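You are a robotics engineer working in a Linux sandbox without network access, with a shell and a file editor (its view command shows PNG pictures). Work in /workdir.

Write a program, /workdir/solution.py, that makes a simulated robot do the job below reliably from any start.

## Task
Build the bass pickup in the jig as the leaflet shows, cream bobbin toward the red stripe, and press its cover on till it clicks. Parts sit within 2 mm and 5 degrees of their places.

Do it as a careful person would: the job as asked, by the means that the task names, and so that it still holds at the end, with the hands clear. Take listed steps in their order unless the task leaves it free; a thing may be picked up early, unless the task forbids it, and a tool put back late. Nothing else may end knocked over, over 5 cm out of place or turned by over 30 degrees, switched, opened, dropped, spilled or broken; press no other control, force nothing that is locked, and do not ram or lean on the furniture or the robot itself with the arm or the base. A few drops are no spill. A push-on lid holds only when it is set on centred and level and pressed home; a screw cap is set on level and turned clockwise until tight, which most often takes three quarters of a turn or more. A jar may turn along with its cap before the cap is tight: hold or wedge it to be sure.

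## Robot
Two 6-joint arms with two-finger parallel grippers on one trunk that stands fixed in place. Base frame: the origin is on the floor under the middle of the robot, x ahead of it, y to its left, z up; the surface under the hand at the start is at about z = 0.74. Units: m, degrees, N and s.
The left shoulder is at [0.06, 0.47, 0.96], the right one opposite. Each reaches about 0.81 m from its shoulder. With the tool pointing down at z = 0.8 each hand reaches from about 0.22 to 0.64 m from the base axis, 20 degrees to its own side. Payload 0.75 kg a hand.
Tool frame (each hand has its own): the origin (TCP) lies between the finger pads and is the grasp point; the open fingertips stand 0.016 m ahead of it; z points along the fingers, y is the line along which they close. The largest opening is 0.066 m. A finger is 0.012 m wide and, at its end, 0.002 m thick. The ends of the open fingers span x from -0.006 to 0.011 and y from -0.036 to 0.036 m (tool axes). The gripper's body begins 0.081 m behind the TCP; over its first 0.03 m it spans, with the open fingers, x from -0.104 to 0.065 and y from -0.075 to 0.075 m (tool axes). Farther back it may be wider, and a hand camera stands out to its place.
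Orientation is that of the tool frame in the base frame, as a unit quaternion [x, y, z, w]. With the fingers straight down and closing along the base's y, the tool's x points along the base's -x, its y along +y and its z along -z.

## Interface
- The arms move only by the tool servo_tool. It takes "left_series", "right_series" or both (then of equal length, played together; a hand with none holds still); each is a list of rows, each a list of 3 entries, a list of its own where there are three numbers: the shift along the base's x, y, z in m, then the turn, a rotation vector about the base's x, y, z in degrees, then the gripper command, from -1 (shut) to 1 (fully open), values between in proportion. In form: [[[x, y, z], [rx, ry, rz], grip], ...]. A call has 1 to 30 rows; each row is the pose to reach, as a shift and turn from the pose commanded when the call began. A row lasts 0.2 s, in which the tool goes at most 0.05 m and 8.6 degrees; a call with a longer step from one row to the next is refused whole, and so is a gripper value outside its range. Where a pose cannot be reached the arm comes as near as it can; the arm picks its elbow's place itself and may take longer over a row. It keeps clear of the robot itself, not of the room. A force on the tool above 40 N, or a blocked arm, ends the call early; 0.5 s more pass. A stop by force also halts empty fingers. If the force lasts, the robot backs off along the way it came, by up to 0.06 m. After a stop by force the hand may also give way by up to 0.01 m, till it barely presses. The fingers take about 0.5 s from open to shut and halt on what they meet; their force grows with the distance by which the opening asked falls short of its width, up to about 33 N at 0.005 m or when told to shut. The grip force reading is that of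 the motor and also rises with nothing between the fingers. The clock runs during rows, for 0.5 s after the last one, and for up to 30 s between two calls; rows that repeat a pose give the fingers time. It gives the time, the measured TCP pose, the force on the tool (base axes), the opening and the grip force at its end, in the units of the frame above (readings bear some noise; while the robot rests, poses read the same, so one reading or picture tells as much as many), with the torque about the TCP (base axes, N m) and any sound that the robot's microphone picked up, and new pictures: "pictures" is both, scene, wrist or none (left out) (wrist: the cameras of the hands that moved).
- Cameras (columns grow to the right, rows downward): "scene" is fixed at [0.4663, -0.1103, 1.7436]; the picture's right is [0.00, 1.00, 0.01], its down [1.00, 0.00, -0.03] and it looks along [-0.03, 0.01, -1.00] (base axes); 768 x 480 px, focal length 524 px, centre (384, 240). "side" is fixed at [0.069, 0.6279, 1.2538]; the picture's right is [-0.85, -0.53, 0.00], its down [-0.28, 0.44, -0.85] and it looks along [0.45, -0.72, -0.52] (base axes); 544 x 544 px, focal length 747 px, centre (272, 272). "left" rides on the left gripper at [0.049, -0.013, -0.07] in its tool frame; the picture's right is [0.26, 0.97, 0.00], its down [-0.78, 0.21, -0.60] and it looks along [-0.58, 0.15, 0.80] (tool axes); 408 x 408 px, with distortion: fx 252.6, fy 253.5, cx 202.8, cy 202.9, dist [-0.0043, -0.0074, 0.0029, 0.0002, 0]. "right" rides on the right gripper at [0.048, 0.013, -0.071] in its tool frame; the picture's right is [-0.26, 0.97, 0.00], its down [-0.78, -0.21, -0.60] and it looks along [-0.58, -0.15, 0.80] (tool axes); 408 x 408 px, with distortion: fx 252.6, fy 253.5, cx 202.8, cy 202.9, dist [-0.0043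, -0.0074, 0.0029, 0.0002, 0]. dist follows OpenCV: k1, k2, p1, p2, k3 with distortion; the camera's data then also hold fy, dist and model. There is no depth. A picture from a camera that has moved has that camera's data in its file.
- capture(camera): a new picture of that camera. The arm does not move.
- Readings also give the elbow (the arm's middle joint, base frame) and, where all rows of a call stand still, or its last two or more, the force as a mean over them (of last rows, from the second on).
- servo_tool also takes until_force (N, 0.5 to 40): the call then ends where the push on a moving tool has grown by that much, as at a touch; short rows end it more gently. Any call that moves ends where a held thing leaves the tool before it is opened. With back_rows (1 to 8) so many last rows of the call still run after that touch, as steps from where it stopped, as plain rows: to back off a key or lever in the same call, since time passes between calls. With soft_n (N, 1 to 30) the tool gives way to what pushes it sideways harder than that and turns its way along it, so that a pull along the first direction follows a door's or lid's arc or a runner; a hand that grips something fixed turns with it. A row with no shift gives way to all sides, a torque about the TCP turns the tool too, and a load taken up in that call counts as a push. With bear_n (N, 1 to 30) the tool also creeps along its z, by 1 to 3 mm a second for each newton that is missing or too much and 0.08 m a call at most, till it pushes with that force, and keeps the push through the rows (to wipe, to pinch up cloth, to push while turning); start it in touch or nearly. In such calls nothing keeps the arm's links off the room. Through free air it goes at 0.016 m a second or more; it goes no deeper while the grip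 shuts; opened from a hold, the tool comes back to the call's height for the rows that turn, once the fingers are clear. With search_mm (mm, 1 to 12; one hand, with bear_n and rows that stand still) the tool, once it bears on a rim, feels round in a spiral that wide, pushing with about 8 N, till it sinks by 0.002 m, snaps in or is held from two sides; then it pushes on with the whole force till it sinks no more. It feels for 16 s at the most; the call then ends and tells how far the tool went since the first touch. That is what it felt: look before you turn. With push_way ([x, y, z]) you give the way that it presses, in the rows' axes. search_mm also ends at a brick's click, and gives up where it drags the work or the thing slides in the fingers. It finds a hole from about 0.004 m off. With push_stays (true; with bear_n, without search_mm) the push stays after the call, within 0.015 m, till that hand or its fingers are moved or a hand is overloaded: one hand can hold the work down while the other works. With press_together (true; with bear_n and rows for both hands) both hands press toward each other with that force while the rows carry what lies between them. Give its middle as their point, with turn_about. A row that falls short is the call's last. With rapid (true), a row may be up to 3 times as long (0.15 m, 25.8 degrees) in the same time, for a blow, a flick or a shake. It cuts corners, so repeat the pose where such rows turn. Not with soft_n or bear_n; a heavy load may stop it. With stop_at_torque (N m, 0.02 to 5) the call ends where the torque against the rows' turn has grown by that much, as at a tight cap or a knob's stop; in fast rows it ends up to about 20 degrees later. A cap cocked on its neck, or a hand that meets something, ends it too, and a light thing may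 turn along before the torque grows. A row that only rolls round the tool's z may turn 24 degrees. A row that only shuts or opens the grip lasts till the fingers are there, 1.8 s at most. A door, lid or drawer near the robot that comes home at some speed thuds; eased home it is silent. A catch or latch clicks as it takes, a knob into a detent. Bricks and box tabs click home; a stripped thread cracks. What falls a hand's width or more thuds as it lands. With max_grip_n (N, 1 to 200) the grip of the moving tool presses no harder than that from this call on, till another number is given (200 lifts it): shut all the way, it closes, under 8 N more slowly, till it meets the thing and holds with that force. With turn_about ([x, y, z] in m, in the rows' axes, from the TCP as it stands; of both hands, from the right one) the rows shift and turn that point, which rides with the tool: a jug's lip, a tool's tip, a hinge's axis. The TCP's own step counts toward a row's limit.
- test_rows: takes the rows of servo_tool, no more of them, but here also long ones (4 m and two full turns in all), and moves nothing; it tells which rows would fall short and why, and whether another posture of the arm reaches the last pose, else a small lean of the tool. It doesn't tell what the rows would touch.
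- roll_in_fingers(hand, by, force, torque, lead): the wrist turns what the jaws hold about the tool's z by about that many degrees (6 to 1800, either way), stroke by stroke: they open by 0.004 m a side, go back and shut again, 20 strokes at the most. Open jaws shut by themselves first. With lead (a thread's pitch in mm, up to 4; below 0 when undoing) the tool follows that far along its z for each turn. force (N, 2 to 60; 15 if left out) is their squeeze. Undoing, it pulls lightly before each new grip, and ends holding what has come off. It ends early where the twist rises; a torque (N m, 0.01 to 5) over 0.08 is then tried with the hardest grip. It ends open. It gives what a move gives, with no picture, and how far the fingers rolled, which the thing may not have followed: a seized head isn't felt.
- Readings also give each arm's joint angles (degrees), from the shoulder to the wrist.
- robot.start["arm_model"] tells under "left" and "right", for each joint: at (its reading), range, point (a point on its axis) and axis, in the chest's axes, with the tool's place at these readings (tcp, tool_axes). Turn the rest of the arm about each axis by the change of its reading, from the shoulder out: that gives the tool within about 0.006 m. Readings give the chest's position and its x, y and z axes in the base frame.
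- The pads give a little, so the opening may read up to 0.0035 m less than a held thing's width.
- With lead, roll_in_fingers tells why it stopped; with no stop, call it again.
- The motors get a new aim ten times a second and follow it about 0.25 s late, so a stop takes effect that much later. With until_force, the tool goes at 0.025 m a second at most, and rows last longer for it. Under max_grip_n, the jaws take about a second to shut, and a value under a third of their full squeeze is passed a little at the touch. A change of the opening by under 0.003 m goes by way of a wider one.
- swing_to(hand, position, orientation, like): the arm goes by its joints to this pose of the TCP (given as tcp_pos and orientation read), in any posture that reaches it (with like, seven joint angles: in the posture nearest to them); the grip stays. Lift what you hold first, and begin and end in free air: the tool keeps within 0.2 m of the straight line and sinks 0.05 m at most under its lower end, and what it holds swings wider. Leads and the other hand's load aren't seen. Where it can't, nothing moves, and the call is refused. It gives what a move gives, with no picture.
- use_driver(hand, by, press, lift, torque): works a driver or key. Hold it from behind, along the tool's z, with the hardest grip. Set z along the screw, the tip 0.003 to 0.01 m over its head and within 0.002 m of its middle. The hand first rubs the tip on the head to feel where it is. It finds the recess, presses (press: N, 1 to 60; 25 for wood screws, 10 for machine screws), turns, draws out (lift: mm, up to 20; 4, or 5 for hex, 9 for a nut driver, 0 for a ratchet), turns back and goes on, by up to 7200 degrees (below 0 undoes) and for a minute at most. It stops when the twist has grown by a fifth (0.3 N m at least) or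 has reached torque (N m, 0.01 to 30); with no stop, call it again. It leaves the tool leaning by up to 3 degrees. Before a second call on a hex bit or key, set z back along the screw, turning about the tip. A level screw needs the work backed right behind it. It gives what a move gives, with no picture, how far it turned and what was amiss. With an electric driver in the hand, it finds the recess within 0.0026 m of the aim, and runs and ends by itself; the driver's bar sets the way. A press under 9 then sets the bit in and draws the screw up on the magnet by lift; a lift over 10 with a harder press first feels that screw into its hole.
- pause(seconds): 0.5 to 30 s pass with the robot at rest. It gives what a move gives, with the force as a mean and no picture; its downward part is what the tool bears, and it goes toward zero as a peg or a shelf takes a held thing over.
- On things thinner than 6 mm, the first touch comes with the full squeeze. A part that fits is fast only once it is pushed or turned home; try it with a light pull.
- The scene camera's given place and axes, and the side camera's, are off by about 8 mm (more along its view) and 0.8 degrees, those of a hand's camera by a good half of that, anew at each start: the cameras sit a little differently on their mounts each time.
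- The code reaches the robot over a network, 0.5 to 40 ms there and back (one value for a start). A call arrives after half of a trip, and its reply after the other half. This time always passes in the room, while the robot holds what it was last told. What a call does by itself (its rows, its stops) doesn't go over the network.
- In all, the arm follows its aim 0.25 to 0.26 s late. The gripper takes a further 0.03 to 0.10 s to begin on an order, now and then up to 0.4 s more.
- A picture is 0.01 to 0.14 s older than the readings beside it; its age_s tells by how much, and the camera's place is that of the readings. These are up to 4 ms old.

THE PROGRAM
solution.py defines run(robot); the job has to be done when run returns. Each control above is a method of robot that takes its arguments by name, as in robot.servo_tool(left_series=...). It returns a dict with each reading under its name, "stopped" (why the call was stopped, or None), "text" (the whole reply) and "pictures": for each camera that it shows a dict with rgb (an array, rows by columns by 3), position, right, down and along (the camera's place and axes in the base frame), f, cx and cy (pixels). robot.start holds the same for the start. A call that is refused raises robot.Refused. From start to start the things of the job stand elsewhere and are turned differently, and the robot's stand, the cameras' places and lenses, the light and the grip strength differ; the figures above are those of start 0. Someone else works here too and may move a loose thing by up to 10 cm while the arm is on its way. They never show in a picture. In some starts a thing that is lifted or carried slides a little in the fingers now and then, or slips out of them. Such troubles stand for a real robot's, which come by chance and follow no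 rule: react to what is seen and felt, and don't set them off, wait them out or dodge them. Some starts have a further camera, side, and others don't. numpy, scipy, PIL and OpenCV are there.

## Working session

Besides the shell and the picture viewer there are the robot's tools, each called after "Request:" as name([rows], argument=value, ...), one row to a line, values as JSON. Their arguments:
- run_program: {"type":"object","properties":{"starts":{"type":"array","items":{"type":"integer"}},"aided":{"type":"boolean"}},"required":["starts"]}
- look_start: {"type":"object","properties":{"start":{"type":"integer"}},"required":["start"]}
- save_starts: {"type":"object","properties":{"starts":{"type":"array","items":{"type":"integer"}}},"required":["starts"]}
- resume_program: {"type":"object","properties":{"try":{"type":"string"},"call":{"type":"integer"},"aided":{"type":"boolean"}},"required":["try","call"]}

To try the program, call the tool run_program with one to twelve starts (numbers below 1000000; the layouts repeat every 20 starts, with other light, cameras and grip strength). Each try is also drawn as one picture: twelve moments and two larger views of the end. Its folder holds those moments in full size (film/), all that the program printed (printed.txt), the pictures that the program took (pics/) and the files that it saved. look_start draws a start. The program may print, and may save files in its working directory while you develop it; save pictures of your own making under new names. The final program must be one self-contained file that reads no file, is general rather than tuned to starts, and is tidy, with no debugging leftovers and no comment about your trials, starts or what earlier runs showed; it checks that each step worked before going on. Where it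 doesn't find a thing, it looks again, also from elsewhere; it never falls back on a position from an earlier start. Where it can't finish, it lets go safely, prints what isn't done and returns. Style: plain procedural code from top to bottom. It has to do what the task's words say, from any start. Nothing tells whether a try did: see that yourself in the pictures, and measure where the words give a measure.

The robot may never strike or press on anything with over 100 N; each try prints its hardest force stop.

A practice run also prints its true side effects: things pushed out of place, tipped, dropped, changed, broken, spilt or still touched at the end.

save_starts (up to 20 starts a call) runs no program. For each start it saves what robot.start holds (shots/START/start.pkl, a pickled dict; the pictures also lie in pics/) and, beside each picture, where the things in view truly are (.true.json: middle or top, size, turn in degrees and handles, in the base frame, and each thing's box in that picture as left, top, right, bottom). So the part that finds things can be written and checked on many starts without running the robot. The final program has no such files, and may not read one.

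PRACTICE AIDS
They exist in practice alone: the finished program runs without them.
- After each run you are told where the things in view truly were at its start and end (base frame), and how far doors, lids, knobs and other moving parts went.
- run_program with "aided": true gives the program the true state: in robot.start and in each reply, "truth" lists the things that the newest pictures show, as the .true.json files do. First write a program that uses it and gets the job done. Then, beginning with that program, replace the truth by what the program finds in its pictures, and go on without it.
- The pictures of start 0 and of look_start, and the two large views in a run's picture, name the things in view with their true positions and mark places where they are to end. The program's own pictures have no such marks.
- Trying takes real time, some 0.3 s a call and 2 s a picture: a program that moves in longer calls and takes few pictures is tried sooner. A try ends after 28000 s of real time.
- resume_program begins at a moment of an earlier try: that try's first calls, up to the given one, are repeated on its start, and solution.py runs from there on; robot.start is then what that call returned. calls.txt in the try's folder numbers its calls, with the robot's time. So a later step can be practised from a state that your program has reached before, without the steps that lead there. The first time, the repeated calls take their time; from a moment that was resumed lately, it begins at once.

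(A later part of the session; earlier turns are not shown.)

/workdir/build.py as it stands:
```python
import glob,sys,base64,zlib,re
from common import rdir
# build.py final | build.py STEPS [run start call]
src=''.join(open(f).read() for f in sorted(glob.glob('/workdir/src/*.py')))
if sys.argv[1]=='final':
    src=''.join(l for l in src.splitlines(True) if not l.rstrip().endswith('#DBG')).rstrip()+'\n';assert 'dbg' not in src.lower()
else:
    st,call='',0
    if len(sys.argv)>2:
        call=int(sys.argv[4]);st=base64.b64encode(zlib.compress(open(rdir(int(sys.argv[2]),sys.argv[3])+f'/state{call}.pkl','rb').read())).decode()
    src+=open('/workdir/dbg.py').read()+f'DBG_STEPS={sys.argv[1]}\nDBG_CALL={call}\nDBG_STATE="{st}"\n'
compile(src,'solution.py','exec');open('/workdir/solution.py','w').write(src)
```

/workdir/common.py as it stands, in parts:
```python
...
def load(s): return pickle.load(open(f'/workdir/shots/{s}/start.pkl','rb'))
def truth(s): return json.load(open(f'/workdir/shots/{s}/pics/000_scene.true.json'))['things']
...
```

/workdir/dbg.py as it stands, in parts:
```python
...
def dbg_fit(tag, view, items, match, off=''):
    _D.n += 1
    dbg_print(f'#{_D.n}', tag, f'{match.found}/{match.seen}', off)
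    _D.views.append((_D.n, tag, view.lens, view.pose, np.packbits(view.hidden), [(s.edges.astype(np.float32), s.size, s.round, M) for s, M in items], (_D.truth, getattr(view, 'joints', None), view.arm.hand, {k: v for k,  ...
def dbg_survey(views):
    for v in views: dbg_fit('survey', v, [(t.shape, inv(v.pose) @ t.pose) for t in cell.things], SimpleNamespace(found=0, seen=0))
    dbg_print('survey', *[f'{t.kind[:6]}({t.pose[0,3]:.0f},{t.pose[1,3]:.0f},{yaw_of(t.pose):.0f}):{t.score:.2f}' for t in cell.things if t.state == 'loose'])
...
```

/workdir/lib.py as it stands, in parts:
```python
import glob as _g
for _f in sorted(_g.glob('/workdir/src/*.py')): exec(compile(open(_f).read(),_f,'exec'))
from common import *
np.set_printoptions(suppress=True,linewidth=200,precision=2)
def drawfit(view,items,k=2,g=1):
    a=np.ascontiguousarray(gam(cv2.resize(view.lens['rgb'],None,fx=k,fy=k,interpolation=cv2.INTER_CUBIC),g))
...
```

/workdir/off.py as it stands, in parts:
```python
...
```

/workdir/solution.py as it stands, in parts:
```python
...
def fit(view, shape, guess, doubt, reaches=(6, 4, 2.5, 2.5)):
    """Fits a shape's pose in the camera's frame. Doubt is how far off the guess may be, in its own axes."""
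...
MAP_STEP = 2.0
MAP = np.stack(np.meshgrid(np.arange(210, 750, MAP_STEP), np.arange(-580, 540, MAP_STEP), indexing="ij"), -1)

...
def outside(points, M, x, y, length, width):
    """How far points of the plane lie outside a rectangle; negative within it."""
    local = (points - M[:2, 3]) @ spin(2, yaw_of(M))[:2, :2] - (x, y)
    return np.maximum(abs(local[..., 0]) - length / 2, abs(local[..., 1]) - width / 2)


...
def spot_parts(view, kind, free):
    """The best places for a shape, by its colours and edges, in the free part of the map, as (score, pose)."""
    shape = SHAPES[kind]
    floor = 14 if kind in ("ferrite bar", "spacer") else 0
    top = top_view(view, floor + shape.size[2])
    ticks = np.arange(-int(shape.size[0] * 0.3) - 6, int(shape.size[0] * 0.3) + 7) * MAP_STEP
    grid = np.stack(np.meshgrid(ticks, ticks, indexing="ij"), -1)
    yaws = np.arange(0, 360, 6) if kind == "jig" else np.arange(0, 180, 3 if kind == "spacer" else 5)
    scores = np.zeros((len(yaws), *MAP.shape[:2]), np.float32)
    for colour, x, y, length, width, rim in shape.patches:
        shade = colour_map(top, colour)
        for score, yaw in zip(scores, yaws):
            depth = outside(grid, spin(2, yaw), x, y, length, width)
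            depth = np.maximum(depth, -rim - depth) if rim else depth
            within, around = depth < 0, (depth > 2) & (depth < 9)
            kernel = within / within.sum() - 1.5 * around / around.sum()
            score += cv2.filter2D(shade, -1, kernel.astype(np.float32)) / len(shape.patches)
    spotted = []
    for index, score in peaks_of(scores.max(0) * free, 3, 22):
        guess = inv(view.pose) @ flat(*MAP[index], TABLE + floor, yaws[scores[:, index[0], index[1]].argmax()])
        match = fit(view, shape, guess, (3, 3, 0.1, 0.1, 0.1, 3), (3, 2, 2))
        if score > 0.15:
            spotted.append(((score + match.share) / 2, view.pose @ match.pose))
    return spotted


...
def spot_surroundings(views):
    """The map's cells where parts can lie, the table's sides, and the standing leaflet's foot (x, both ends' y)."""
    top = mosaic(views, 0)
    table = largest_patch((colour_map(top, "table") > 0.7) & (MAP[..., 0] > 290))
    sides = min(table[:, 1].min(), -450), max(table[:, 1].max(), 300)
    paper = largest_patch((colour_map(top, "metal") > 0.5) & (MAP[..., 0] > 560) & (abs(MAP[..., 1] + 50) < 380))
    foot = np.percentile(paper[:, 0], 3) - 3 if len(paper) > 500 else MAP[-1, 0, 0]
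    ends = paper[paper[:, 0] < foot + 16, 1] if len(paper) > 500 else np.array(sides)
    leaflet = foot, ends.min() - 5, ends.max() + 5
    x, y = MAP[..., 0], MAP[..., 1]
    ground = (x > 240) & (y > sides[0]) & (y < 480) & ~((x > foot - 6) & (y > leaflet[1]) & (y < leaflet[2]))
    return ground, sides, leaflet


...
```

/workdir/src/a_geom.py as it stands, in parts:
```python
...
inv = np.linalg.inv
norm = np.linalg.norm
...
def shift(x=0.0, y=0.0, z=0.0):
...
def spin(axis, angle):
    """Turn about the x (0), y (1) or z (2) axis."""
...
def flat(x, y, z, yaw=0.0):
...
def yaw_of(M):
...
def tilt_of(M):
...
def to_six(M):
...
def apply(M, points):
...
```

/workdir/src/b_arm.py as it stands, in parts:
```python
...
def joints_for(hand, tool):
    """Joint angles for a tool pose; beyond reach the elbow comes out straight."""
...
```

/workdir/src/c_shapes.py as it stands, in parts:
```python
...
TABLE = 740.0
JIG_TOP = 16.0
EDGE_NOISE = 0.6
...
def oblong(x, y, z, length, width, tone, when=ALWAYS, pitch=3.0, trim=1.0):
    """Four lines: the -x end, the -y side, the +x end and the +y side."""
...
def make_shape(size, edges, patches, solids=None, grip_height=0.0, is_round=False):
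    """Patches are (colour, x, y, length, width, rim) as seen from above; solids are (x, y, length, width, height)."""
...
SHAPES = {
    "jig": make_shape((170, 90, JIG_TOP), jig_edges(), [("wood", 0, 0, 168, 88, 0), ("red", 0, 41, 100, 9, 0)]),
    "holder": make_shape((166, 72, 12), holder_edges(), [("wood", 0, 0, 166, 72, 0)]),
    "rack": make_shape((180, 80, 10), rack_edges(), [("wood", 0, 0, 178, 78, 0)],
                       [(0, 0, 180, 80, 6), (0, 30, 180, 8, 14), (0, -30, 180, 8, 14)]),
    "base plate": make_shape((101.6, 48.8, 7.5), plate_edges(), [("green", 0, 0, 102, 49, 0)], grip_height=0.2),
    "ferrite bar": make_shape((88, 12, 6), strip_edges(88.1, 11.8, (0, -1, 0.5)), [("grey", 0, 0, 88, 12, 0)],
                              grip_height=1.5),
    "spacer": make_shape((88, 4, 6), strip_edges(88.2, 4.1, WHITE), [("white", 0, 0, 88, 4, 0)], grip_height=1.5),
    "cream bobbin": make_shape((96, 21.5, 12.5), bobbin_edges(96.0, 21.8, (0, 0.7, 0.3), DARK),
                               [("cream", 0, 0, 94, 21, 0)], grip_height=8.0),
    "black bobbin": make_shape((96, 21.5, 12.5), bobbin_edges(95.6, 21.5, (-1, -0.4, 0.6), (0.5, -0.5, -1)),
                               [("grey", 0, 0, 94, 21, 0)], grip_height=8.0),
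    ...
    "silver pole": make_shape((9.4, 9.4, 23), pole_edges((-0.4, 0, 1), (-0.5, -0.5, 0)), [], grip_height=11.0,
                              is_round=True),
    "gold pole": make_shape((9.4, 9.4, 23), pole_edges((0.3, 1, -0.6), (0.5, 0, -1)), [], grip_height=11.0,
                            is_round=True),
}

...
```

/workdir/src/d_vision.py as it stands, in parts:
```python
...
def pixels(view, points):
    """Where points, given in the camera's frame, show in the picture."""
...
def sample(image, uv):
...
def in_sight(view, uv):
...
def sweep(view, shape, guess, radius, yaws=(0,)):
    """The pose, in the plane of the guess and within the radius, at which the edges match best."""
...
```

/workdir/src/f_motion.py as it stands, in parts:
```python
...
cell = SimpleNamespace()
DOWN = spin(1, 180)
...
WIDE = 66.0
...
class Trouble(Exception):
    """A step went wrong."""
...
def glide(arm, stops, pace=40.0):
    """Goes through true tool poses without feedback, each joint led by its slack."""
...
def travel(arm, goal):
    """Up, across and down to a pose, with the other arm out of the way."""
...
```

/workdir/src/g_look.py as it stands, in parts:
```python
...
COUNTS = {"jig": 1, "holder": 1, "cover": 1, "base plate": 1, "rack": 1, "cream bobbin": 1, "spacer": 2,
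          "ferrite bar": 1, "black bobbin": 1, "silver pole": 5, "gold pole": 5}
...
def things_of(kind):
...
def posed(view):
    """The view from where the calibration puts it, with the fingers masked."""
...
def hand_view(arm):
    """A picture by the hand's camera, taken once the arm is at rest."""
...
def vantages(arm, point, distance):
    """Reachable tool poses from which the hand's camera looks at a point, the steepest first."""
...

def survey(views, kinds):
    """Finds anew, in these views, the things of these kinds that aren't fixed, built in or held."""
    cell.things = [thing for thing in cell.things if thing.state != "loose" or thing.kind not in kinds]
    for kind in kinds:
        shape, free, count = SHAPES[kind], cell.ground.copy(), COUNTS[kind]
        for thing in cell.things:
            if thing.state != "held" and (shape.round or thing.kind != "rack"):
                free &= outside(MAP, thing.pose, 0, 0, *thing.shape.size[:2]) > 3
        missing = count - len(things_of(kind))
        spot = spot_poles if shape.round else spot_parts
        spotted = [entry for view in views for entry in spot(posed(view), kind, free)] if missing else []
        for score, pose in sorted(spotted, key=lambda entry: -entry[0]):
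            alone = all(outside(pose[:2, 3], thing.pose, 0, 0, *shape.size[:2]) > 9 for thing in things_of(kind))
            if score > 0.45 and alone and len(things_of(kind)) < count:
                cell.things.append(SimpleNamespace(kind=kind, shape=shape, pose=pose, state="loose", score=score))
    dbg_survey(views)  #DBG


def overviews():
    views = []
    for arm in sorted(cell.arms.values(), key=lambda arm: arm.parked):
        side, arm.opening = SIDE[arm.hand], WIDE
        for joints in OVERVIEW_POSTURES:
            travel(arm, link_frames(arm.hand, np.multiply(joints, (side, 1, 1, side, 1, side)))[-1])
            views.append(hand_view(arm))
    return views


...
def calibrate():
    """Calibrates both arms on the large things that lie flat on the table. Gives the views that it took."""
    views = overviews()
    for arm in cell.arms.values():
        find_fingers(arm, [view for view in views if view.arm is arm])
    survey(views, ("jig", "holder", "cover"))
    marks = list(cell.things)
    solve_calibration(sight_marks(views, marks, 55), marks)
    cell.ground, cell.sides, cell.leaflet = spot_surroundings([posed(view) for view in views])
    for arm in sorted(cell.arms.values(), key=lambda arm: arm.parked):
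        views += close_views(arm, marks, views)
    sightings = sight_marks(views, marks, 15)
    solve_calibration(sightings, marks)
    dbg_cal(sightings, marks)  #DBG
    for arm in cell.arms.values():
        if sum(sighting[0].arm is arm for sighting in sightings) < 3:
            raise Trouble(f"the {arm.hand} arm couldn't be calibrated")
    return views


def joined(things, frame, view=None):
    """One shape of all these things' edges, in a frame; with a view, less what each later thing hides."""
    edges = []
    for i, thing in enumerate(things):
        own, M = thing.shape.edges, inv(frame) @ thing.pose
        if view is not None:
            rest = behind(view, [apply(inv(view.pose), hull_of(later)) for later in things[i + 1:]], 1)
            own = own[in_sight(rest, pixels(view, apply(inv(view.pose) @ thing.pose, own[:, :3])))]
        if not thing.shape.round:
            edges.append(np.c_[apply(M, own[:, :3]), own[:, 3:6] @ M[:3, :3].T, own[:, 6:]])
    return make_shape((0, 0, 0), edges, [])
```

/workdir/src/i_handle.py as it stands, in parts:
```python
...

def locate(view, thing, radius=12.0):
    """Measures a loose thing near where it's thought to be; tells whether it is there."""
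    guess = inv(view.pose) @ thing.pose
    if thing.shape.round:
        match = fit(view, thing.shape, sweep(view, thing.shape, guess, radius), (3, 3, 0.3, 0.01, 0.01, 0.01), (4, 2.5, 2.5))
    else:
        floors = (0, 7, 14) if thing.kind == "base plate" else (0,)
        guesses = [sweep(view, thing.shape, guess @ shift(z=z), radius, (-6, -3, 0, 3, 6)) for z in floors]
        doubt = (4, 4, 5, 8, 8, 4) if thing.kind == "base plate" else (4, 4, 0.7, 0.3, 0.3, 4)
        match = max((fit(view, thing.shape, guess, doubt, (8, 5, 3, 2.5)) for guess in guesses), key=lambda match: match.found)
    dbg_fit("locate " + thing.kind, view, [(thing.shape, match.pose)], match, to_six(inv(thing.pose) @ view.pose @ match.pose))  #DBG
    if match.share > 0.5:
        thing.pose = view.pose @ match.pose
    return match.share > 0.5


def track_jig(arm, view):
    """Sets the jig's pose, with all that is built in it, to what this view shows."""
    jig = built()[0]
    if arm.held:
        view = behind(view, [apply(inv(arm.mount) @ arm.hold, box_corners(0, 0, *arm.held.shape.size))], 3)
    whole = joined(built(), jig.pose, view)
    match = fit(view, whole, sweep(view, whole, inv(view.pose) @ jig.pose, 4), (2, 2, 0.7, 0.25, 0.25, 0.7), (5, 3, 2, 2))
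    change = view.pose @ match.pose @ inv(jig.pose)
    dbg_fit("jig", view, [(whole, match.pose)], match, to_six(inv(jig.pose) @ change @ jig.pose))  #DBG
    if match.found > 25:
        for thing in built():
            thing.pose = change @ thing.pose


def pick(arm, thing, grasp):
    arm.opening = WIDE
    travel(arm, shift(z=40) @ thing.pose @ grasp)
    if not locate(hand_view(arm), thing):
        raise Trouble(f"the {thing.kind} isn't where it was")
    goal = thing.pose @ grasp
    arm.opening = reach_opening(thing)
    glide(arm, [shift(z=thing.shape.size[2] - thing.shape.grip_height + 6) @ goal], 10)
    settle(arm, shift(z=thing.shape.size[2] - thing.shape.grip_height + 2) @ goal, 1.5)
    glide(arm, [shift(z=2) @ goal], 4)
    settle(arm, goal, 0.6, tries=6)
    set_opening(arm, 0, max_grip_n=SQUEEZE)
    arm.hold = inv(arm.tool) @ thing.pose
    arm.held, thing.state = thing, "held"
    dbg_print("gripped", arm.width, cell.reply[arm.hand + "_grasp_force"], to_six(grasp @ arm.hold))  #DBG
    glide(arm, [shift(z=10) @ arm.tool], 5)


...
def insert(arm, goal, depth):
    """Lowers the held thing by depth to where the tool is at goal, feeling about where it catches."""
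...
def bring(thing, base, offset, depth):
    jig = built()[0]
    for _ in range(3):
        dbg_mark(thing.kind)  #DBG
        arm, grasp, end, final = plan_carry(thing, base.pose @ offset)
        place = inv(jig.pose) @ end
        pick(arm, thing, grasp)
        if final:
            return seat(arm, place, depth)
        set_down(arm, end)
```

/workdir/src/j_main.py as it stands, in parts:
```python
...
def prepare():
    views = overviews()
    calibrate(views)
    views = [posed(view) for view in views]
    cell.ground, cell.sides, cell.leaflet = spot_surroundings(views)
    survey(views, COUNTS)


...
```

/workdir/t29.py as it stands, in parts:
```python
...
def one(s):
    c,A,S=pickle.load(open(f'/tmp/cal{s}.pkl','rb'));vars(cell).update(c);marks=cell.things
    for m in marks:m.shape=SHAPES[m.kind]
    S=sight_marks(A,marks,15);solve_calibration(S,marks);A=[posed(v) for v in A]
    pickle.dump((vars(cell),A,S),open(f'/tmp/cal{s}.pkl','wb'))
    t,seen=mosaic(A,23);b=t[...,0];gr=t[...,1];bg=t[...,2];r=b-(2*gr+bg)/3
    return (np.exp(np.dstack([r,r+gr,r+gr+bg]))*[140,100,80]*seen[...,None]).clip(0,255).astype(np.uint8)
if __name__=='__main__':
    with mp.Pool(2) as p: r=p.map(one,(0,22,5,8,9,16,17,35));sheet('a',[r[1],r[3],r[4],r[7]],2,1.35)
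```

View /workdir/v/a.png

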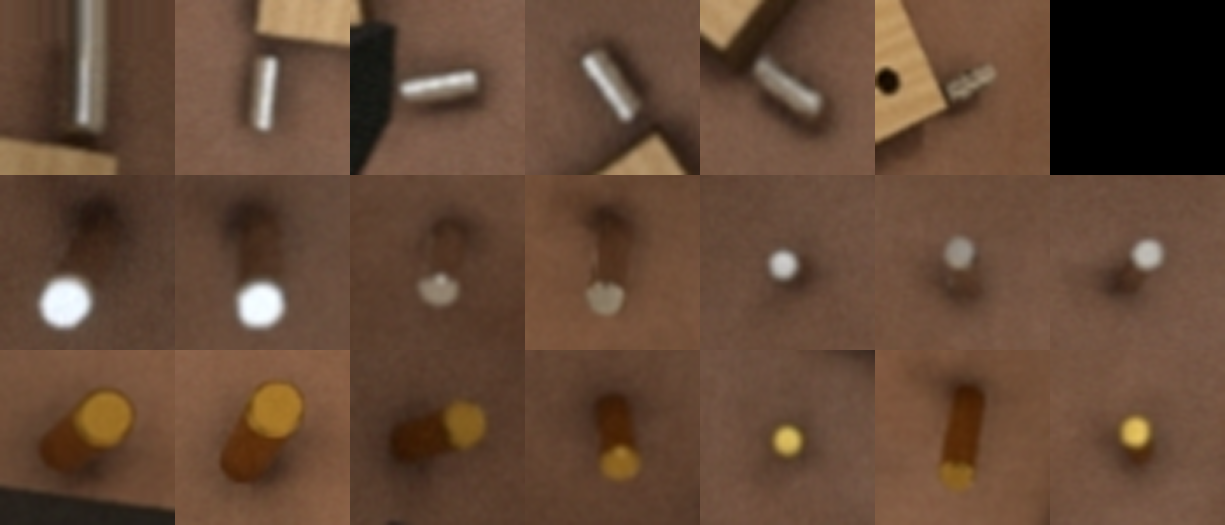

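```bash
cd /workdir && cat > src/e_survey.py <<'E'
# ---------------------------------------------------------------- finding things anywhere on the table

MAP_STEP = 2.0
MAP = np.stack(np.meshgrid(np.arange(230, 750, MAP_STEP), np.arange(-540, 540, MAP_STEP), indexing="ij"), -1)

# Ranges of (brightness, green over red, blue over green), as logarithms against the table's colour.
COLOURS = {
    "table": ((-0.9, -0.07, -0.09), (0.25, 0.08, 0.09)),
    "wood": ((0.15, -0.03, -0.3), (0.8, 0.16, -0.06)),
    "red": ((-1.2, -2.0, -0.3), (0.4, -0.5, 0.6)),
    "green": ((-1.2, 0.55, -0.3), (0.1, 1.2, 0.1)),
    "grey": ((-1.6, 0.14, 0.1), (-0.1, 0.4, 0.45)),
    "white": ((0.3, 0.12, 0.06), (1.4, 0.4, 0.4)),
    "cream": ((0.5, 0.15, -0.08), (1.3, 0.35, 0.12)),
    "metal": ((0.15, 0.12, 0.1), (1.5, 0.45, 0.45)),
}


def top_view(views, height):
    """The views blended into a map from above, true at this height over the table, and what of it is in sight."""
    total, weights = np.zeros((*MAP.shape[:2], 3)), np.zeros(MAP.shape[:2])
    for view in views:
        aside = norm(MAP - view.pose[:2, 3], axis=2) / (view.pose[2, 3] - TABLE)
        uv = np.zeros(MAP.shape)
        uv[aside < 1.3] = pixels(view, apply(inv(view.pose), np.insert(MAP[aside < 1.3], 2, TABLE + height, 1)))
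        seen = in_sight(view, uv)
        logs = np.log(sample(view.image, uv) + 10)
        brown = seen & (abs(logs[..., 0] - logs[..., 1] - 0.3) < 0.15) & (MAP[..., 0] > 280)
        if brown.sum() > 300:
            weight = seen * np.exp(-(aside / 0.55) ** 2)
            total += (logs - np.median(logs[brown], 0)) * weight[..., None]
            weights += weight
    logs = total / (weights[..., None] + 1e-9)
    return np.dstack([logs.mean(2), logs[..., 1] - logs[..., 0], logs[..., 2] - logs[..., 1]]), weights > 0


def colour_map(top, colour):
    (low, high), (tones, seen) = COLOURS[colour], top
    beyond = np.maximum(np.maximum(low - tones, tones - high), 0) / (0.2, 0.07, 0.07)
    return (np.clip(1 - norm(beyond, axis=2), 0, 1) * seen).astype(np.float32)


def outside(points, M, x, y, length, width):
    """How far points of the plane lie outside a rectangle; negative within it."""
    local = (points - M[:2, 3]) @ spin(2, yaw_of(M))[:2, :2] - (x, y)
    return np.maximum(abs(local[..., 0]) - length / 2, abs(local[..., 1]) - width / 2)


def peaks_of(scores, count, spacing):
    scores, found = scores.copy(), []
    for _ in range(count):
        index = np.unravel_index(scores.argmax(), scores.shape)
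        found.append((index, scores[index]))
        scores[norm(MAP - MAP[index], axis=2) < spacing] = -9
    return found


def patch_scores(shade, yaws, x, y, length, width, rim):
    """For each yaw and place: how far the shade fills a rectangle, or its rim, and not what is around it."""
    ticks = np.arange(-int(length * 0.3 + y / 2) - 6, int(length * 0.3 + y / 2) + 7) * MAP_STEP
    grid, scores = np.stack(np.meshgrid(ticks, ticks, indexing="ij"), -1), []
    for yaw in yaws:
        depth = outside(grid, spin(2, yaw), x, y, length, width)
        depth = np.maximum(depth, -rim - depth) if rim else depth
        within, around = depth < 0, (depth > 2.5) & (depth < 9)
        scores.append(cv2.filter2D(shade, -1, (within / within.sum() - 1.5 * around / around.sum()).astype(np.float32)))
    return np.array(scores)


def clearest(views, shape, pose):
    """The views in the order of how well they show a shape at this pose."""
    def merit(view):
        M = inv(view.pose) @ pose
        return in_sight(view, pixels(view, apply(M, shape.edges[:, :3]))).mean() ** 2 / norm(M[:3, 3])
    return sorted(views, key=merit, reverse=True)


def spot_parts(views, kind, free):
    """The best places for a shape, by its colours and edges, in the free part of the map, as (score, pose)."""
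    shape, spotted = SHAPES[kind], []
    yaws = np.arange(0, 360, 6) if kind == "jig" else np.arange(0, 180, 3 if kind == "spacer" else 5)
    for floor in (0, RAIL_TOP) if kind in ("base plate", "ferrite bar", "spacer") else (0,):
        top = top_view(views, floor + shape.size[2])
        scores = np.mean([patch_scores(colour_map(top, colour), yaws, *patch) for colour, *patch in shape.patches], 0)
        for index, score in peaks_of(scores.max(0) * free, 3, 22):
            pose = flat(*MAP[index], TABLE + floor, yaws[scores[:, index[0], index[1]].argmax()])
            shares = []
            for view in clearest(views, shape, pose)[:2] if score > 0.15 else []:
                doubt = (0.5, 0.5, 0.1, 0.1, 0.1, 0.5) if shares else (3, 3, 0.1, 0.1, 0.1, 3)
                match = fit(view, shape, inv(view.pose) @ pose, doubt, (5, 3, 2))
                pose = pose if shares else view.pose @ match.pose
                shares.append(match.share)
            if shares:
                spotted.append(((score + np.mean(shares)) / 2, pose))
    return spotted


def spot_poles(views, free):
    """Standing and lying poles in the free part of the map, as (score, pose, whether lying, how golden)."""
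    spotted = []
    for lying, height, yaws, length in ((False, 23, [0], 7), (True, 7, np.arange(0, 180, 15), 20)):
        tones, seen = top = top_view(views, height)
        bare = colour_map(top, "table")[..., None] * free[..., None]
        tones = tones - cv2.blur(tones * bare, (21, 21)) / (cv2.blur(bare, (21, 21))[..., None] + 0.01)
        gleam = tones[..., 0] + np.clip(tones[..., 1], -1, 0.2) + np.clip(-0.7 * tones[..., 2], 0, 0.4)
        shade = (np.clip(gleam / 0.3, 0, 1) * np.where(free, 1, 0.25) * seen).astype(np.float32)
        scores = patch_scores(shade, yaws, 0, 0, length, 6, 0)
        for index, score in peaks_of(scores.max(0) * free, 14, 11):
            pose = flat(*MAP[index], TABLE, yaws[scores[:, index[0], index[1]].argmax()])
            spotted.append((score, pose, lying, -cv2.blur(tones, (5, 5))[index][2]))
    return spotted


def largest_patch(mask):
    _, labels, stats, _ = cv2.connectedComponentsWithStats(cv2.morphologyEx(mask.astype(np.uint8), cv2.MORPH_OPEN, np.ones((5, 5))))
    return MAP[labels == 1 + stats[1:, cv2.CC_STAT_AREA].argmax()] if len(stats) > 1 else MAP[:0, 0]


def spot_surroundings(views):
    """The map's cells where parts can lie, the table's sides, and the standing leaflet's foot (x, both ends' y)."""
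    top = top_view(views, 0)
    table = largest_patch((colour_map(top, "table") > 0.7) & (MAP[..., 0] > 290))
    sides = min(table[:, 1].min(), -450), max(table[:, 1].max(), 300)
    paper = largest_patch((colour_map(top, "metal") > 0.5) & (MAP[..., 0] > 560) & (abs(MAP[..., 1] + 50) < 380))
    foot = np.percentile(paper[:, 0], 3) - 3 if len(paper) > 500 else MAP[-1, 0, 0]
    ends = paper[paper[:, 0] < foot + 16, 1] if len(paper) > 500 else np.array(sides)
    leaflet = foot, ends.min() - 5, ends.max() + 5
    x, y = MAP[..., 0], MAP[..., 1]
    flare = 0.4 * np.maximum(x - foot, 0)
    ground = (x > 250) & (y > sides[0]) & (y < 500) & ~((x > foot - 6) & (y > leaflet[1] - flare) & (y < leaflet[2] + flare))
    return ground, sides, leaflet


E
sed -i 's/^JIG_TOP = 16.0/JIG_TOP = 16.0\nRAIL_TOP = 14.0/' src/c_shapes.py
cat > t31.py <<'E'
from off import *
import multiprocessing as mp,time
cv2.setNumThreads(1)
NM={'base plate':'pickup base plate','spacer':'spacer strip'}
def one(s):
    c,A,S=pickle.load(open(f'/tmp/cal{s}.pkl','rb'));vars(cell).update(c);t0=time.time()
    ground,sides,lf=spot_surroundings(A);out=f'{s} {sides} {np.round(lf)}\n'.replace('np.float64','');T=truth(s)
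    for kind in ("base plate","rack","cream bobbin","spacer","ferrite bar","black bobbin",'pole'):
        free=ground.copy()
        for t in cell.things:
            if kind=='pole' or t.kind!='rack': free&=outside(MAP,t.pose,0,0,*t.shape.size[:2])>3
        if kind=='pole':break
        r=sorted(spot_parts(A,kind,free),key=lambda e:-e[0]);out+=kind[:5]+':'
        for sc,p in r:
            if all(outside(p[:2,3],t.pose,0,0,*t.shape.size[:2])>9 for t in things_of(kind)):
                out+=f' {sc:.2f}z{p[2,3]-740:.0f}'
                if len(things_of(kind))<COUNTS[kind]:
                    cell.things.append(SimpleNamespace(kind=kind,shape=SHAPES[kind],pose=p));d=[p[:2,3]-np.array(t['centre'][:2])*1000 for t in T if t['name']==NM.get(kind,kind)]
                    if d: out+=str(min(d,key=norm).round().astype(int))
        out+='; '
    out+='\n';got=[]
    for sc,p,ly,g in sorted(spot_poles(A,free),key=lambda e:-e[0]):
        if all(norm(p[:2,3]-q)>16 for q in got) and len(got)<12:
            got.append(p[:2,3]);t=min((t for t in T if 'pole' in t['name']),key=lambda t:norm(p[:2,3]-np.array(t['centre'][:2])*1000));d=norm(p[:2,3]-np.array(t['centre'][:2])*1000)
            out+=f"{sc:.2f}{'L'*ly}/{g:.2f}{t['name'][0] if d<16 else p[:2,3]} "
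    return out+f'{time.time()-t0:.0f}s\n'
if __name__=='__main__':
    with mp.Pool(2) as p: print(''.join(p.map(one,(0,22,5,8,9,16,17,35))))
E
OMP_NUM_THREADS=1 python t31.py
```

```text
0 ((-514.0), 300) [ 655. -303.  127.]
base : 0.82z14[ 6 -3]; rack: 0.43z-0; cream: 0.85z-0[ 8 -3]; space: 0.97z-0[ 8 -1] 0.83z-0[ 9 -2]; ferri: 0.77z14[ 7 -4]; black: 0.73z0[ 8 -4]; 
1.00/-0.08s 0.99/-0.10s 0.96/-0.12s 0.92/0.26g 0.92/-0.12s 0.90/0.37g 0.90/0.35g 0.88/0.33g 0.82/0.33g 0.74/-0.14[ 636. -510.] 0.73/-0.11s 0.71/-0.08[ 642. -290.] 11s
22 ((-460.0), (348.0)) [ 599. -253.  181.]
base : 0.61z14[5 2]; rack: 0.74z-0; cream: 0.69z-0[-2  3]; space: 0.89z-0[-3  3] 0.84z14[0 2]; ferri: 0.83z14[0 2]; black: 0.80z0[-3  4]; 
0.98/-0.10s 0.96/0.33g 0.95/-0.16s 0.95/0.36g 0.94/0.33g 0.92/0.26g 0.89/0.30g 0.85/-0.18s 0.84/-0.08s 0.79/-0.12s 0.67/0.05[344.   6.] 0.66/-0.08[ 590. -116.] 12s
5 ((-540.0), 300) [ 605. -185.   77.]
base : 0.68z0[-2  4]; rack: 0.70z0; cream: 0.87z-0[1 5]; space: 0.86z14[2 4] 0.86z14[2 4] 0.68z-0 0.59z14; ferri: 0.79z14[2 4]; black: 0.76z0[1 4]; 
1.00/0.35g 1.00/0.37g 0.97/0.41g 0.93/-0.10s 0.89/0.32g 0.88/-0.10s 0.87/-0.12s 0.85/-0.12s 0.82/0.18g 0.82/-0.08s 0.66/-0.09[596.  74.] 0.65L/-0.18[726. 134.] 10s
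8 ((-512.0), 300) [ 611. -303.  125.]
base : 0.72z0[10  2]; rack: 0.72z-0; cream: 0.84z-0[9 3]; space: 0.95z14[10  1] 0.85z14[10  1]; ferri: 0.79z14[10  1]; black: 0.74z0[8 2]; 
0.98L/-0.10s 0.97/-0.10s 0.96/0.35g 0.90/-0.15s 0.90/-0.13s 0.89/0.31g 0.88/0.33g 0.88/-0.09s 0.87/0.17g 0.81/-0.12[ 352. -508.] 0.76/-0.17[ 650. -506.] 0.72/0.27g 11s
9 (-450, (442.0)) [ 593. -201.  237.]
base : 0.58z14[-2 -5]; rack: 0.59z-0; cream: 0.87z-0[ 0 -4]; space: 0.86z14[-5 -4] 0.86z-0[-2 -4]; ferri: 0.86z14[-5 -4] 0.64z14 0.61z14 0.61z0 0.61z0; black: 0.71z0[ 0 -3] 0.35z-0; 
1.00/0.35g 1.00/0.44g 0.97/-0.14s 0.92/0.36g 0.92/-0.14s 0.89/-0.12s 0.87/0.14g 0.83/-0.13s 0.82/-0.12s 0.74/0.08g 0.61/-0.11[584. 222.] 0.60/-0.09[584.  76.] 10s
16 ((-540.0), 300) [ 647. -353.   77.]
base : 0.75z0[1 1]; rack: 0.67z-0; cream: 0.87z-0[1 1]; space: 0.97z14[1 1] 0.96z-0[4 3]; ferri: 0.77z14[1 1]; black: 0.77z0[1 2]; 
0.99/0.42g 0.99/-0.09s 0.99/-0.07s 0.97/0.37g 0.93/-0.15s 0.93/-0.11s 0.91/0.33g 0.85/0.19g 0.80L/-0.15[646. 490.] 0.78/-0.09s 0.77/-0.02[294.  14.] 0.70/0.36g 11s
17 ((-540.0), 300) [ 607. -267.    3.]
base : 0.77z0[8 0]; rack: 0.72z-0; cream: 0.86z-0[ 7 -1]; space: 0.96z-0[ 8 -1] 0.84z0[9 0] 0.67z14 0.67z-0; ferri: 0.73z14[ 6 -2] 0.51z14; black: 0.76z0[ 7 -2]; 
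0.98/-0.08s 0.98/-0.08s 0.98/0.31g 0.97/-0.14s 0.95/0.31g 0.95/0.07g 0.92/0.27g 0.88/0.34g 0.87/-0.07s 0.86/-0.11s 0.72/-0.06[ 666. -294.] 0.65L/-0.09[682.  38.] 10s
35 (-450, (396.0)) [ 601. -237. -177.]
base : 0.82z0[-6 -2]; rack: 0.76z-0; cream: 0.84z-0[-5 -2] 0.34z-0; space: 0.95z-0[-7  1] 0.87z14[-6 -1] 0.78z0 0.67z14; ferri: 0.86z14[-8 -3]; black: 0.72z0[-6 -1]; 
1.00/-0.07s 1.00/0.34g 0.99/0.36g 0.89/0.22g 0.88/0.29g 0.87/0.24g 0.84/-0.14s 0.78/-0.10s 0.73/-0.11s 0.68L/-0.16[598. -96.] 0.65/-0.08[748. 136.] 0.65L/-0.10s 9s
```

```bash
cd /workdir && python - <<'E'
s=open('src/e_survey.py').read()
a=s.index('def clearest');b=s.index('def largest_patch')
s=s[:a]+'''def confirm(views, shape, pose):
    """The share of a shape's edges that the clearest views show near a pose, and the pose set right by them."""
    def clearness(view):
        M = inv(view.pose) @ pose
        return in_sight(view, pixels(view, apply(M, shape.edges[:, :3]))).mean() ** 2 / norm(M[:3, 3])

    shares = []
    for view in sorted(views, key=clearness, reverse=True)[:3]:
        doubt = (1, 1, 0.1, 0.1, 0.1, 0.5) if shares else (3, 3, 0.1, 0.1, 0.1, 4)
        match = fit(view, shape, inv(view.pose) @ pose, doubt, (4, 3, 2))
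        if not shares or match.seen > len(shape.edges) / 4:
            pose = pose if shares else view.pose @ match.pose
            shares.append(match.share)
    return np.mean(shares), pose


def spot_parts(views, kind, free):
    """The best places for a kind of thing, by its colours and edges, in the free part of the map."""
    shape, spotted = SHAPES[kind], []
    yaws = np.arange(0, 360, 6) if kind == "jig" else np.arange(0, 180, 3 if kind == "spacer" else 5)
    for floor in (0, RAIL_TOP) if kind in ("base plate", "ferrite bar", "spacer") else (0,):
        top = top_view(views, floor + shape.size[2])
        scores = np.mean([patch_scores(colour_map(top, colour), yaws, *patch) for colour, *patch in shape.patches], 0)
        for index, score in peaks_of(scores.max(0) * free, 3, 22):
            if score > 0.15:
                share, pose = confirm(views, shape, flat(*MAP[index], TABLE + floor, yaws[scores[:, *index].argmax()]))
                spotted.append(SimpleNamespace(kind=kind, shape=shape, pose=pose, state="loose", score=(score + share) / 2))
    return spotted


def spot_poles(views, kind, free):
    """The best places for standing and lying poles of a metal, by their gleam and edges, in the free part of the map."""
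    spotted = []
    for shape, yaws in ((SHAPES[kind], [0]), (SHAPES["lying " + kind], np.arange(0, 180, 15))):
        tones, seen = top = top_view(views, shape.size[2] - 1)
        bare = colour_map(top, "table")[..., None] * free[..., None]
        tones = tones - cv2.blur(tones * bare, (21, 21)) / (cv2.blur(bare, (21, 21))[..., None] + 0.01)
        gleam = tones[..., 0] + np.clip(tones[..., 1], -1, 0.2) + np.clip(-0.7 * tones[..., 2], 0, 0.4)
        shade = (np.clip(gleam / 0.3, 0, 1) * np.where(free, 1, 0.15) * seen).astype(np.float32)
        scores = patch_scores(shade, yaws, 0, 0, shape.size[0] - 3, 6, 0)
        for index, score in peaks_of(scores.max(0) * free, 18, 11):
            if (cv2.blur(tones, (5, 5))[index][2] < 0) == (kind == "gold pole"):
                share, pose = confirm(views, shape, flat(*MAP[index], TABLE, yaws[scores[:, *index].argmax()]))
                spotted.append(SimpleNamespace(kind=kind, shape=shape, pose=pose, state="loose", score=(score + share) / 2))
    return spotted


def longest_run(row):
    """Where, in y, the longest run of set cells in a row of the map begins and ends."""
    bounds = np.flatnonzero(np.diff(np.r_[0, row, 0])).reshape(-1, 2)
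    return MAP[0, 0, 1] + MAP_STEP * max(bounds, key=np.ptp, default=np.zeros(2))


def spot_surroundings(views):
    """The map's cells where parts can lie, the table's sides, and the standing leaflet's foot (x, both ends' y)."""
    top = top_view(views, 0)
    x, y = MAP[..., 0], MAP[..., 1]
    sides = longest_run(((colour_map(top, "table") > 0.7) & (x > 290) & (x < 590)).sum(0) > 12)
    paper = cv2.blur(colour_map(top, "paper"), (7, 1)) > 0.4
    rows = [row for row in range(len(x) - 3) if x[row, 0] > 540 and np.ptp(longest_run(paper[row])) > 250]
    foot, low, high = (x[rows[0], 0] - 3, *longest_run(paper[rows[0] + 3]) + (-4, 4)) if rows else (x.max(), *sides)
    flare = 0.4 * np.maximum(x - foot, 0)
    ground = (x > 250) & (y > sides[0] + 6) & (y < 500) & ~((x > foot - 6) & (y > low - flare) & (y < high + flare))
    return ground, sides, (foot, low, high)


'''
s=s.replace('''0.45, 0.45)),
}''','''0.45, 0.45)),
    "paper": ((0.2, 0.08, -0.05), (1.5, 0.45, 0.45)),
}''').replace("scores[:, *index]","scores[:, index[0], index[1]]")
open('src/e_survey.py','w').write(s)
s=open('src/g_look.py').read()
a=s.index('def survey');b=s.index('def overviews')
s=s[:a]+'''def survey(view_sets, kinds):
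    """Finds anew the loose things of these kinds. The views of a set agree well enough to be blended."""
    cell.things = [thing for thing in cell.things if thing.state != "loose" or thing.kind not in kinds]
    for kind in kinds:
        free, is_pole = cell.ground.copy(), SHAPES[kind].round
        for thing in cell.things:
            if thing.state != "held" and (is_pole or thing.kind != "rack"):
                free &= outside(MAP, thing.pose, 0, 0, *thing.shape.size[:2]) > 3
        spotted = [thing for views in view_sets if len(things_of(kind)) < COUNTS[kind]
                   for thing in (spot_poles if is_pole else spot_parts)(views, kind, free)]
        for thing in sorted(spotted, key=lambda thing: -thing.score):
            alone = all(outside(thing.pose[:2, 3], other.pose, 0, 0, *other.shape.size[:2]) > 9 for other in things_of(kind))
            if thing.score > 0.35 and alone and len(things_of(kind)) < COUNTS[kind]:
                cell.things.append(thing)
    dbg_survey(view_sets)  #DBG


'''+s[b:]
s=s.replace('''    survey(views, ("jig", "holder", "cover"))
    marks = list(cell.things)
''','''    survey([[posed(view)] for view in views], ("jig", "holder", "cover"))
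    marks = list(cell.things)
''').replace('''couldn't be calibrated")
    return views''','''couldn't be calibrated")
    for mark in things_of("jig") + things_of("holder"):
        mark.state = "fixed"
    return [posed(view) for view in views]''')
open('src/g_look.py','w').write(s)
s=open('src/c_shapes.py').read()
s=s.replace('''is_round=True),
}''','''is_round=True),
    "lying silver pole": make_shape((23.5, 9.5, 9.5), oblong(0, 0, 6, 23.5, 8.5, (-0.7, 0.5, 0.5), pitch=1.5), [], grip_height=0.3),
    "lying gold pole": make_shape((23.5, 9.5, 9.5), oblong(0, 0, 6, 23.5, 9.0, (0, 0.7, -0.7), pitch=1.5), [], grip_height=0.3),
}''')
open('src/c_shapes.py','w').write(s)
s=open('src/j_main.py').read()
s=s.replace('''    views = overviews()
    calibrate(views)
    views = [posed(view) for view in views]
''','''    views = calibrate()
''').replace("survey(views, COUNTS)","survey([views], COUNTS)").replace("z=16.8","z=JIG_TOP")
open('src/j_main.py','w').write(s)
s=open('dbg.py').read()
s=s.replace("def dbg_survey(views):\n    for v in views:","def dbg_survey(sets):\n    for v in sum(sets, []):")
open('dbg.py','w').write(s)
E
cat > t31.py <<'E'
from off import *
import multiprocessing as mp,time
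cv2.setNumThreads(1)
def one(s):
    c,A,S=pickle.load(open(f'/tmp/cal{s}.pkl','rb'));vars(cell).update(c);t0=time.time()
    cell.ground,sides,lf=spot_surroundings(A);out=f'{s} {sides} {np.round(lf)} ';T=truth(s)
    for t in cell.things[:2]:t.state='fixed'
    COUNTS['silver pole']=COUNTS['gold pole']=6
    survey([A],COUNTS)
    for k in cell.things[2:]:
        d=[norm(k.pose[:2,3]-np.array(t['centre'][:2])*1000) for t in T if k.kind in t['name']]
        out+=f"{k.kind[:2]}{'L'*int(k.shape.size[0]==23.5)}{k.score:.2f}{'' if min(d or [0])<16 else k.pose[:2,3].round()} "
    return out+f'{time.time()-t0:.0f}s\n'
if __name__=='__main__':
    with mp.Pool(2) as p: print(''.join(p.map(one,(0,22,5,8,9,16,17,35))))
E
OMP_NUM_THREADS=1 python t31.py
```

```text
0 [-514.  296.] [ 655. -154.  132.] co0.99 ba0.83 ra0.44 cr0.86 sp0.89 sp0.82[ 656. -198.] fe0.84 bl0.72 si0.77 si0.70 si0.69 si0.67 si0.64 si0.48[ 533. -288.] go0.87 go0.80 go0.75 go0.74 go0.73 goL0.36[ 678. -171.] 13s
22 [-460.  350.] [ 597. -252.  184.] co0.98 ba0.63 ra0.74 cr0.70 sp0.90 sp0.89 fe0.82 bl0.78 si0.75 si0.74 si0.74 si0.68 si0.61 si0.46[590.  13.] go0.80 go0.79 go0.78 go0.77 go0.75 go0.38[347.   6.] 15s
5 [-540.  254.] [ 605. -352.   78.] co0.98 ba0.63 ra0.71 cr0.87 sp0.85[ 578. -346.] sp0.83 fe0.75 bl0.75 si0.79 si0.71 si0.69 si0.64 si0.64 siL0.54[598. 493.] go0.89 go0.84 go0.81 go0.74 go0.71 goL0.41[748. 154.] 13s
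8 [-510.  300.] [ 609. -154.  128.] co0.95 ba0.77 ra0.65 cr0.85 sp0.96 sp0.82[ 612. -202.] fe0.80 bl0.77 siL0.74 si0.72 si0.72 si0.69 si0.65 siL0.49[ 652. -187.] go0.85 go0.82 go0.73 go0.69 go0.65 goL0.37[ 634. -187.] 13s
9 [-366.  444.] [ 593. -200.  236.] co0.94 ba0.59 ra0.60 cr0.87 sp0.87 sp0.82 fe0.86 bl0.70 si0.72 si0.71 si0.68 si0.67 si0.67 siL0.49[590. 216.] go0.86 go0.79 go0.79 go0.75 go0.71 13s
16 [-540.  250.] [ 645. -352.   80.] co0.96 ba0.78 ra0.68 cr0.87 sp0.90 sp0.88 fe0.78 bl0.78 si0.78 si0.75 si0.69 si0.65 si0.64 siL0.52[ 622. -360.] go0.84 go0.83 go0.75 go0.73 go0.67 go0.37[ 254. -222.] 13s
17 [-540.  248.] [ 605. -436.    4.] co0.94 ba0.76 ra0.71 cr0.86 sp0.88 sp0.80 fe0.75 bl0.79 si0.78 si0.76 si0.71 si0.69 si0.67 siL0.46[686.  39.] go0.84 go0.82 go0.79 go0.77 go0.77 13s
35 [-414.  398.] [595. -92. 202.] co0.96 ba0.85 ra0.73 cr0.84 sp0.91 sp0.88 fe0.86 bl0.72 si0.78 si0.71 si0.69 si0.68 si0.63 siL0.55[ 598. -104.] go0.91 go0.80 go0.76 go0.74 go0.72 go0.40[ 616. -106.] 12s
```

```bash
cd /workdir && python - <<'E'
s=open('src/e_survey.py').read()
s=s.replace("np.arange(-540, 540, MAP_STEP)","np.arange(-580, 540, MAP_STEP)").replace("longest_run(paper[rows[0] + 3]) + (-4, 4)","longest_run(paper[rows[0]:rows[0] + 8].any(0))").replace("range(len(x) - 3)","range(len(x))")
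open('src/e_survey.py','w').write(s)
s=open('src/g_look.py').read()
s=s.replace("*thing.shape.size[:2]) > 3\n","*thing.shape.size[:2]) > (3 if is_pole else 8)\n")
open('src/g_look.py','w').write(s)
s=open('src/i_handle.py').read()
a=s.index('def locate');b=s.index('def track_jig')
s=s[:a]+'''def locate(view, thing, radius=12.0, rises=(0,)):
    """Measures a loose thing near where it's thought to be; tells whether it is there."""
    shape = thing.shape
    if shape.size[0] < 30:
        guess, yaws = inv(view.pose) @ thing.pose, (0,) if shape.round else (-14, -7, 0, 7, 14)
        match = fit(view, shape, sweep(view, shape, guess, radius, yaws), (3, 3, 0.2, 0.01, 0.01, 6), (4, 2.5, 2.5))
    else:
        guesses = [sweep(view, shape, inv(view.pose) @ shift(z=z) @ thing.pose, radius, (-6, -3, 0, 3, 6)) for z in rises]
        doubt = (4, 4, 5, 8 if thing.kind == "base plate" else 0.3, 8, 4)
        match = max((fit(view, shape, guess, doubt, (8, 5, 3, 2.5, 2)) for guess in guesses), key=lambda match: match.found)
    dbg_fit("locate " + thing.kind, view, [(shape, match.pose)], match, [to_six(inv(thing.pose) @ view.pose @ match.pose), (view.pose @ match.pose)[2] * (57.3, 57.3, 1, 1)])  #DBG
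    if match.share > 0.5:
        thing.pose = view.pose @ match.pose
    return match.share > 0.5


def look_at(point):
    """A view of a point from close by, by the hand that is better placed."""
    for distance in (170, 220, 290):
        options = [(tilt_of(tool @ arm.mount @ DOWN) + norm(joints_for(arm.hand, tool)[[3, 5]]) / 8 + 15 * arm.parked, arm, tool)
                   for arm in cell.arms.values() for tool in vantages(arm, point, distance)]
        if options:
            _, arm, tool = min(options, key=lambda option: option[0])
            arm.opening = WIDE
            travel(arm, tool)
            return hand_view(arm)
    raise Trouble("a place is out of sight")


def inspect(thing):
    if not locate(look_at(thing.pose[:3, 3]), thing, 15, (0, -7, 7, -14, 14)):
        raise Trouble(f"the {thing.kind} isn't where it was")


'''+s[b:]
s=s.replace('''        arm, grasp, end, final = plan''','''        if not thing.shape.round:
            inspect(thing)
        arm, grasp, end, final = plan''')
s=s.replace('''1.5)
    glide(arm, [shift(z=2) @ goal], 4)''','''1.5)
    if not locate(hand_view(arm), thing, 3):
        raise Trouble(f"the {thing.kind} isn't where it was")
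    goal = thing.pose @ grasp
    glide(arm, [shift(z=2) @ goal], 4)''')
open('src/i_handle.py','w').write(s)
E
OMP_NUM_THREADS=1 python t31.py | cut -c1-120; python build.py 7
```

```text
0 [-514.  296.] [ 655. -300.  128.] co0.99 ba0.83 ra0.44 cr0.86 sp0.89 sp0.82 fe0.84 bl0.72 si0.77 si0.70 si0.69 si0.67 
22 [-460.  350.] [ 597. -248.  180.] co0.98 ba0.63 ra0.74 cr0.70 sp0.90 sp0.89 fe0.82 bl0.78 si0.75 si0.74 si0.74 si0.68
5 [-558.  254.] [ 605. -350.   76.] co0.98 ba0.63 ra0.71 cr0.87 sp0.83 sp0.83 fe0.75 bl0.75 si0.79 si0.71 si0.69 si0.64 
8 [-510.  300.] [ 609. -302.  126.] co0.95 ba0.77 ra0.65 cr0.85 sp0.96 sp0.81 fe0.80 bl0.77 siL0.74 si0.72 si0.72 si0.69
9 [-366.  444.] [ 593. -198.  236.] co0.94 ba0.59 ra0.60 cr0.87 sp0.87 sp0.82 fe0.86 bl0.70 si0.72 si0.71 si0.68 si0.67 
16 [-558.  250.] [ 645. -348.   78.] co0.96 ba0.78 ra0.68 cr0.87 sp0.90 sp0.88 fe0.78 bl0.78 si0.78 si0.75 si0.69 si0.65
17 [-560.  248.] [ 605. -432.    2.] co0.94 ba0.76 ra0.71 cr0.86 sp0.88 sp0.80 fe0.75 bl0.79 si0.78 si0.76 si0.71 si0.69
35 [-414.  398.] [ 595. -230.  198.] co0.96 ba0.85 ra0.73 cr0.84 sp0.91 sp0.88 fe0.86 bl0.72 si0.78 si0.71 si0.69 si0.68
```

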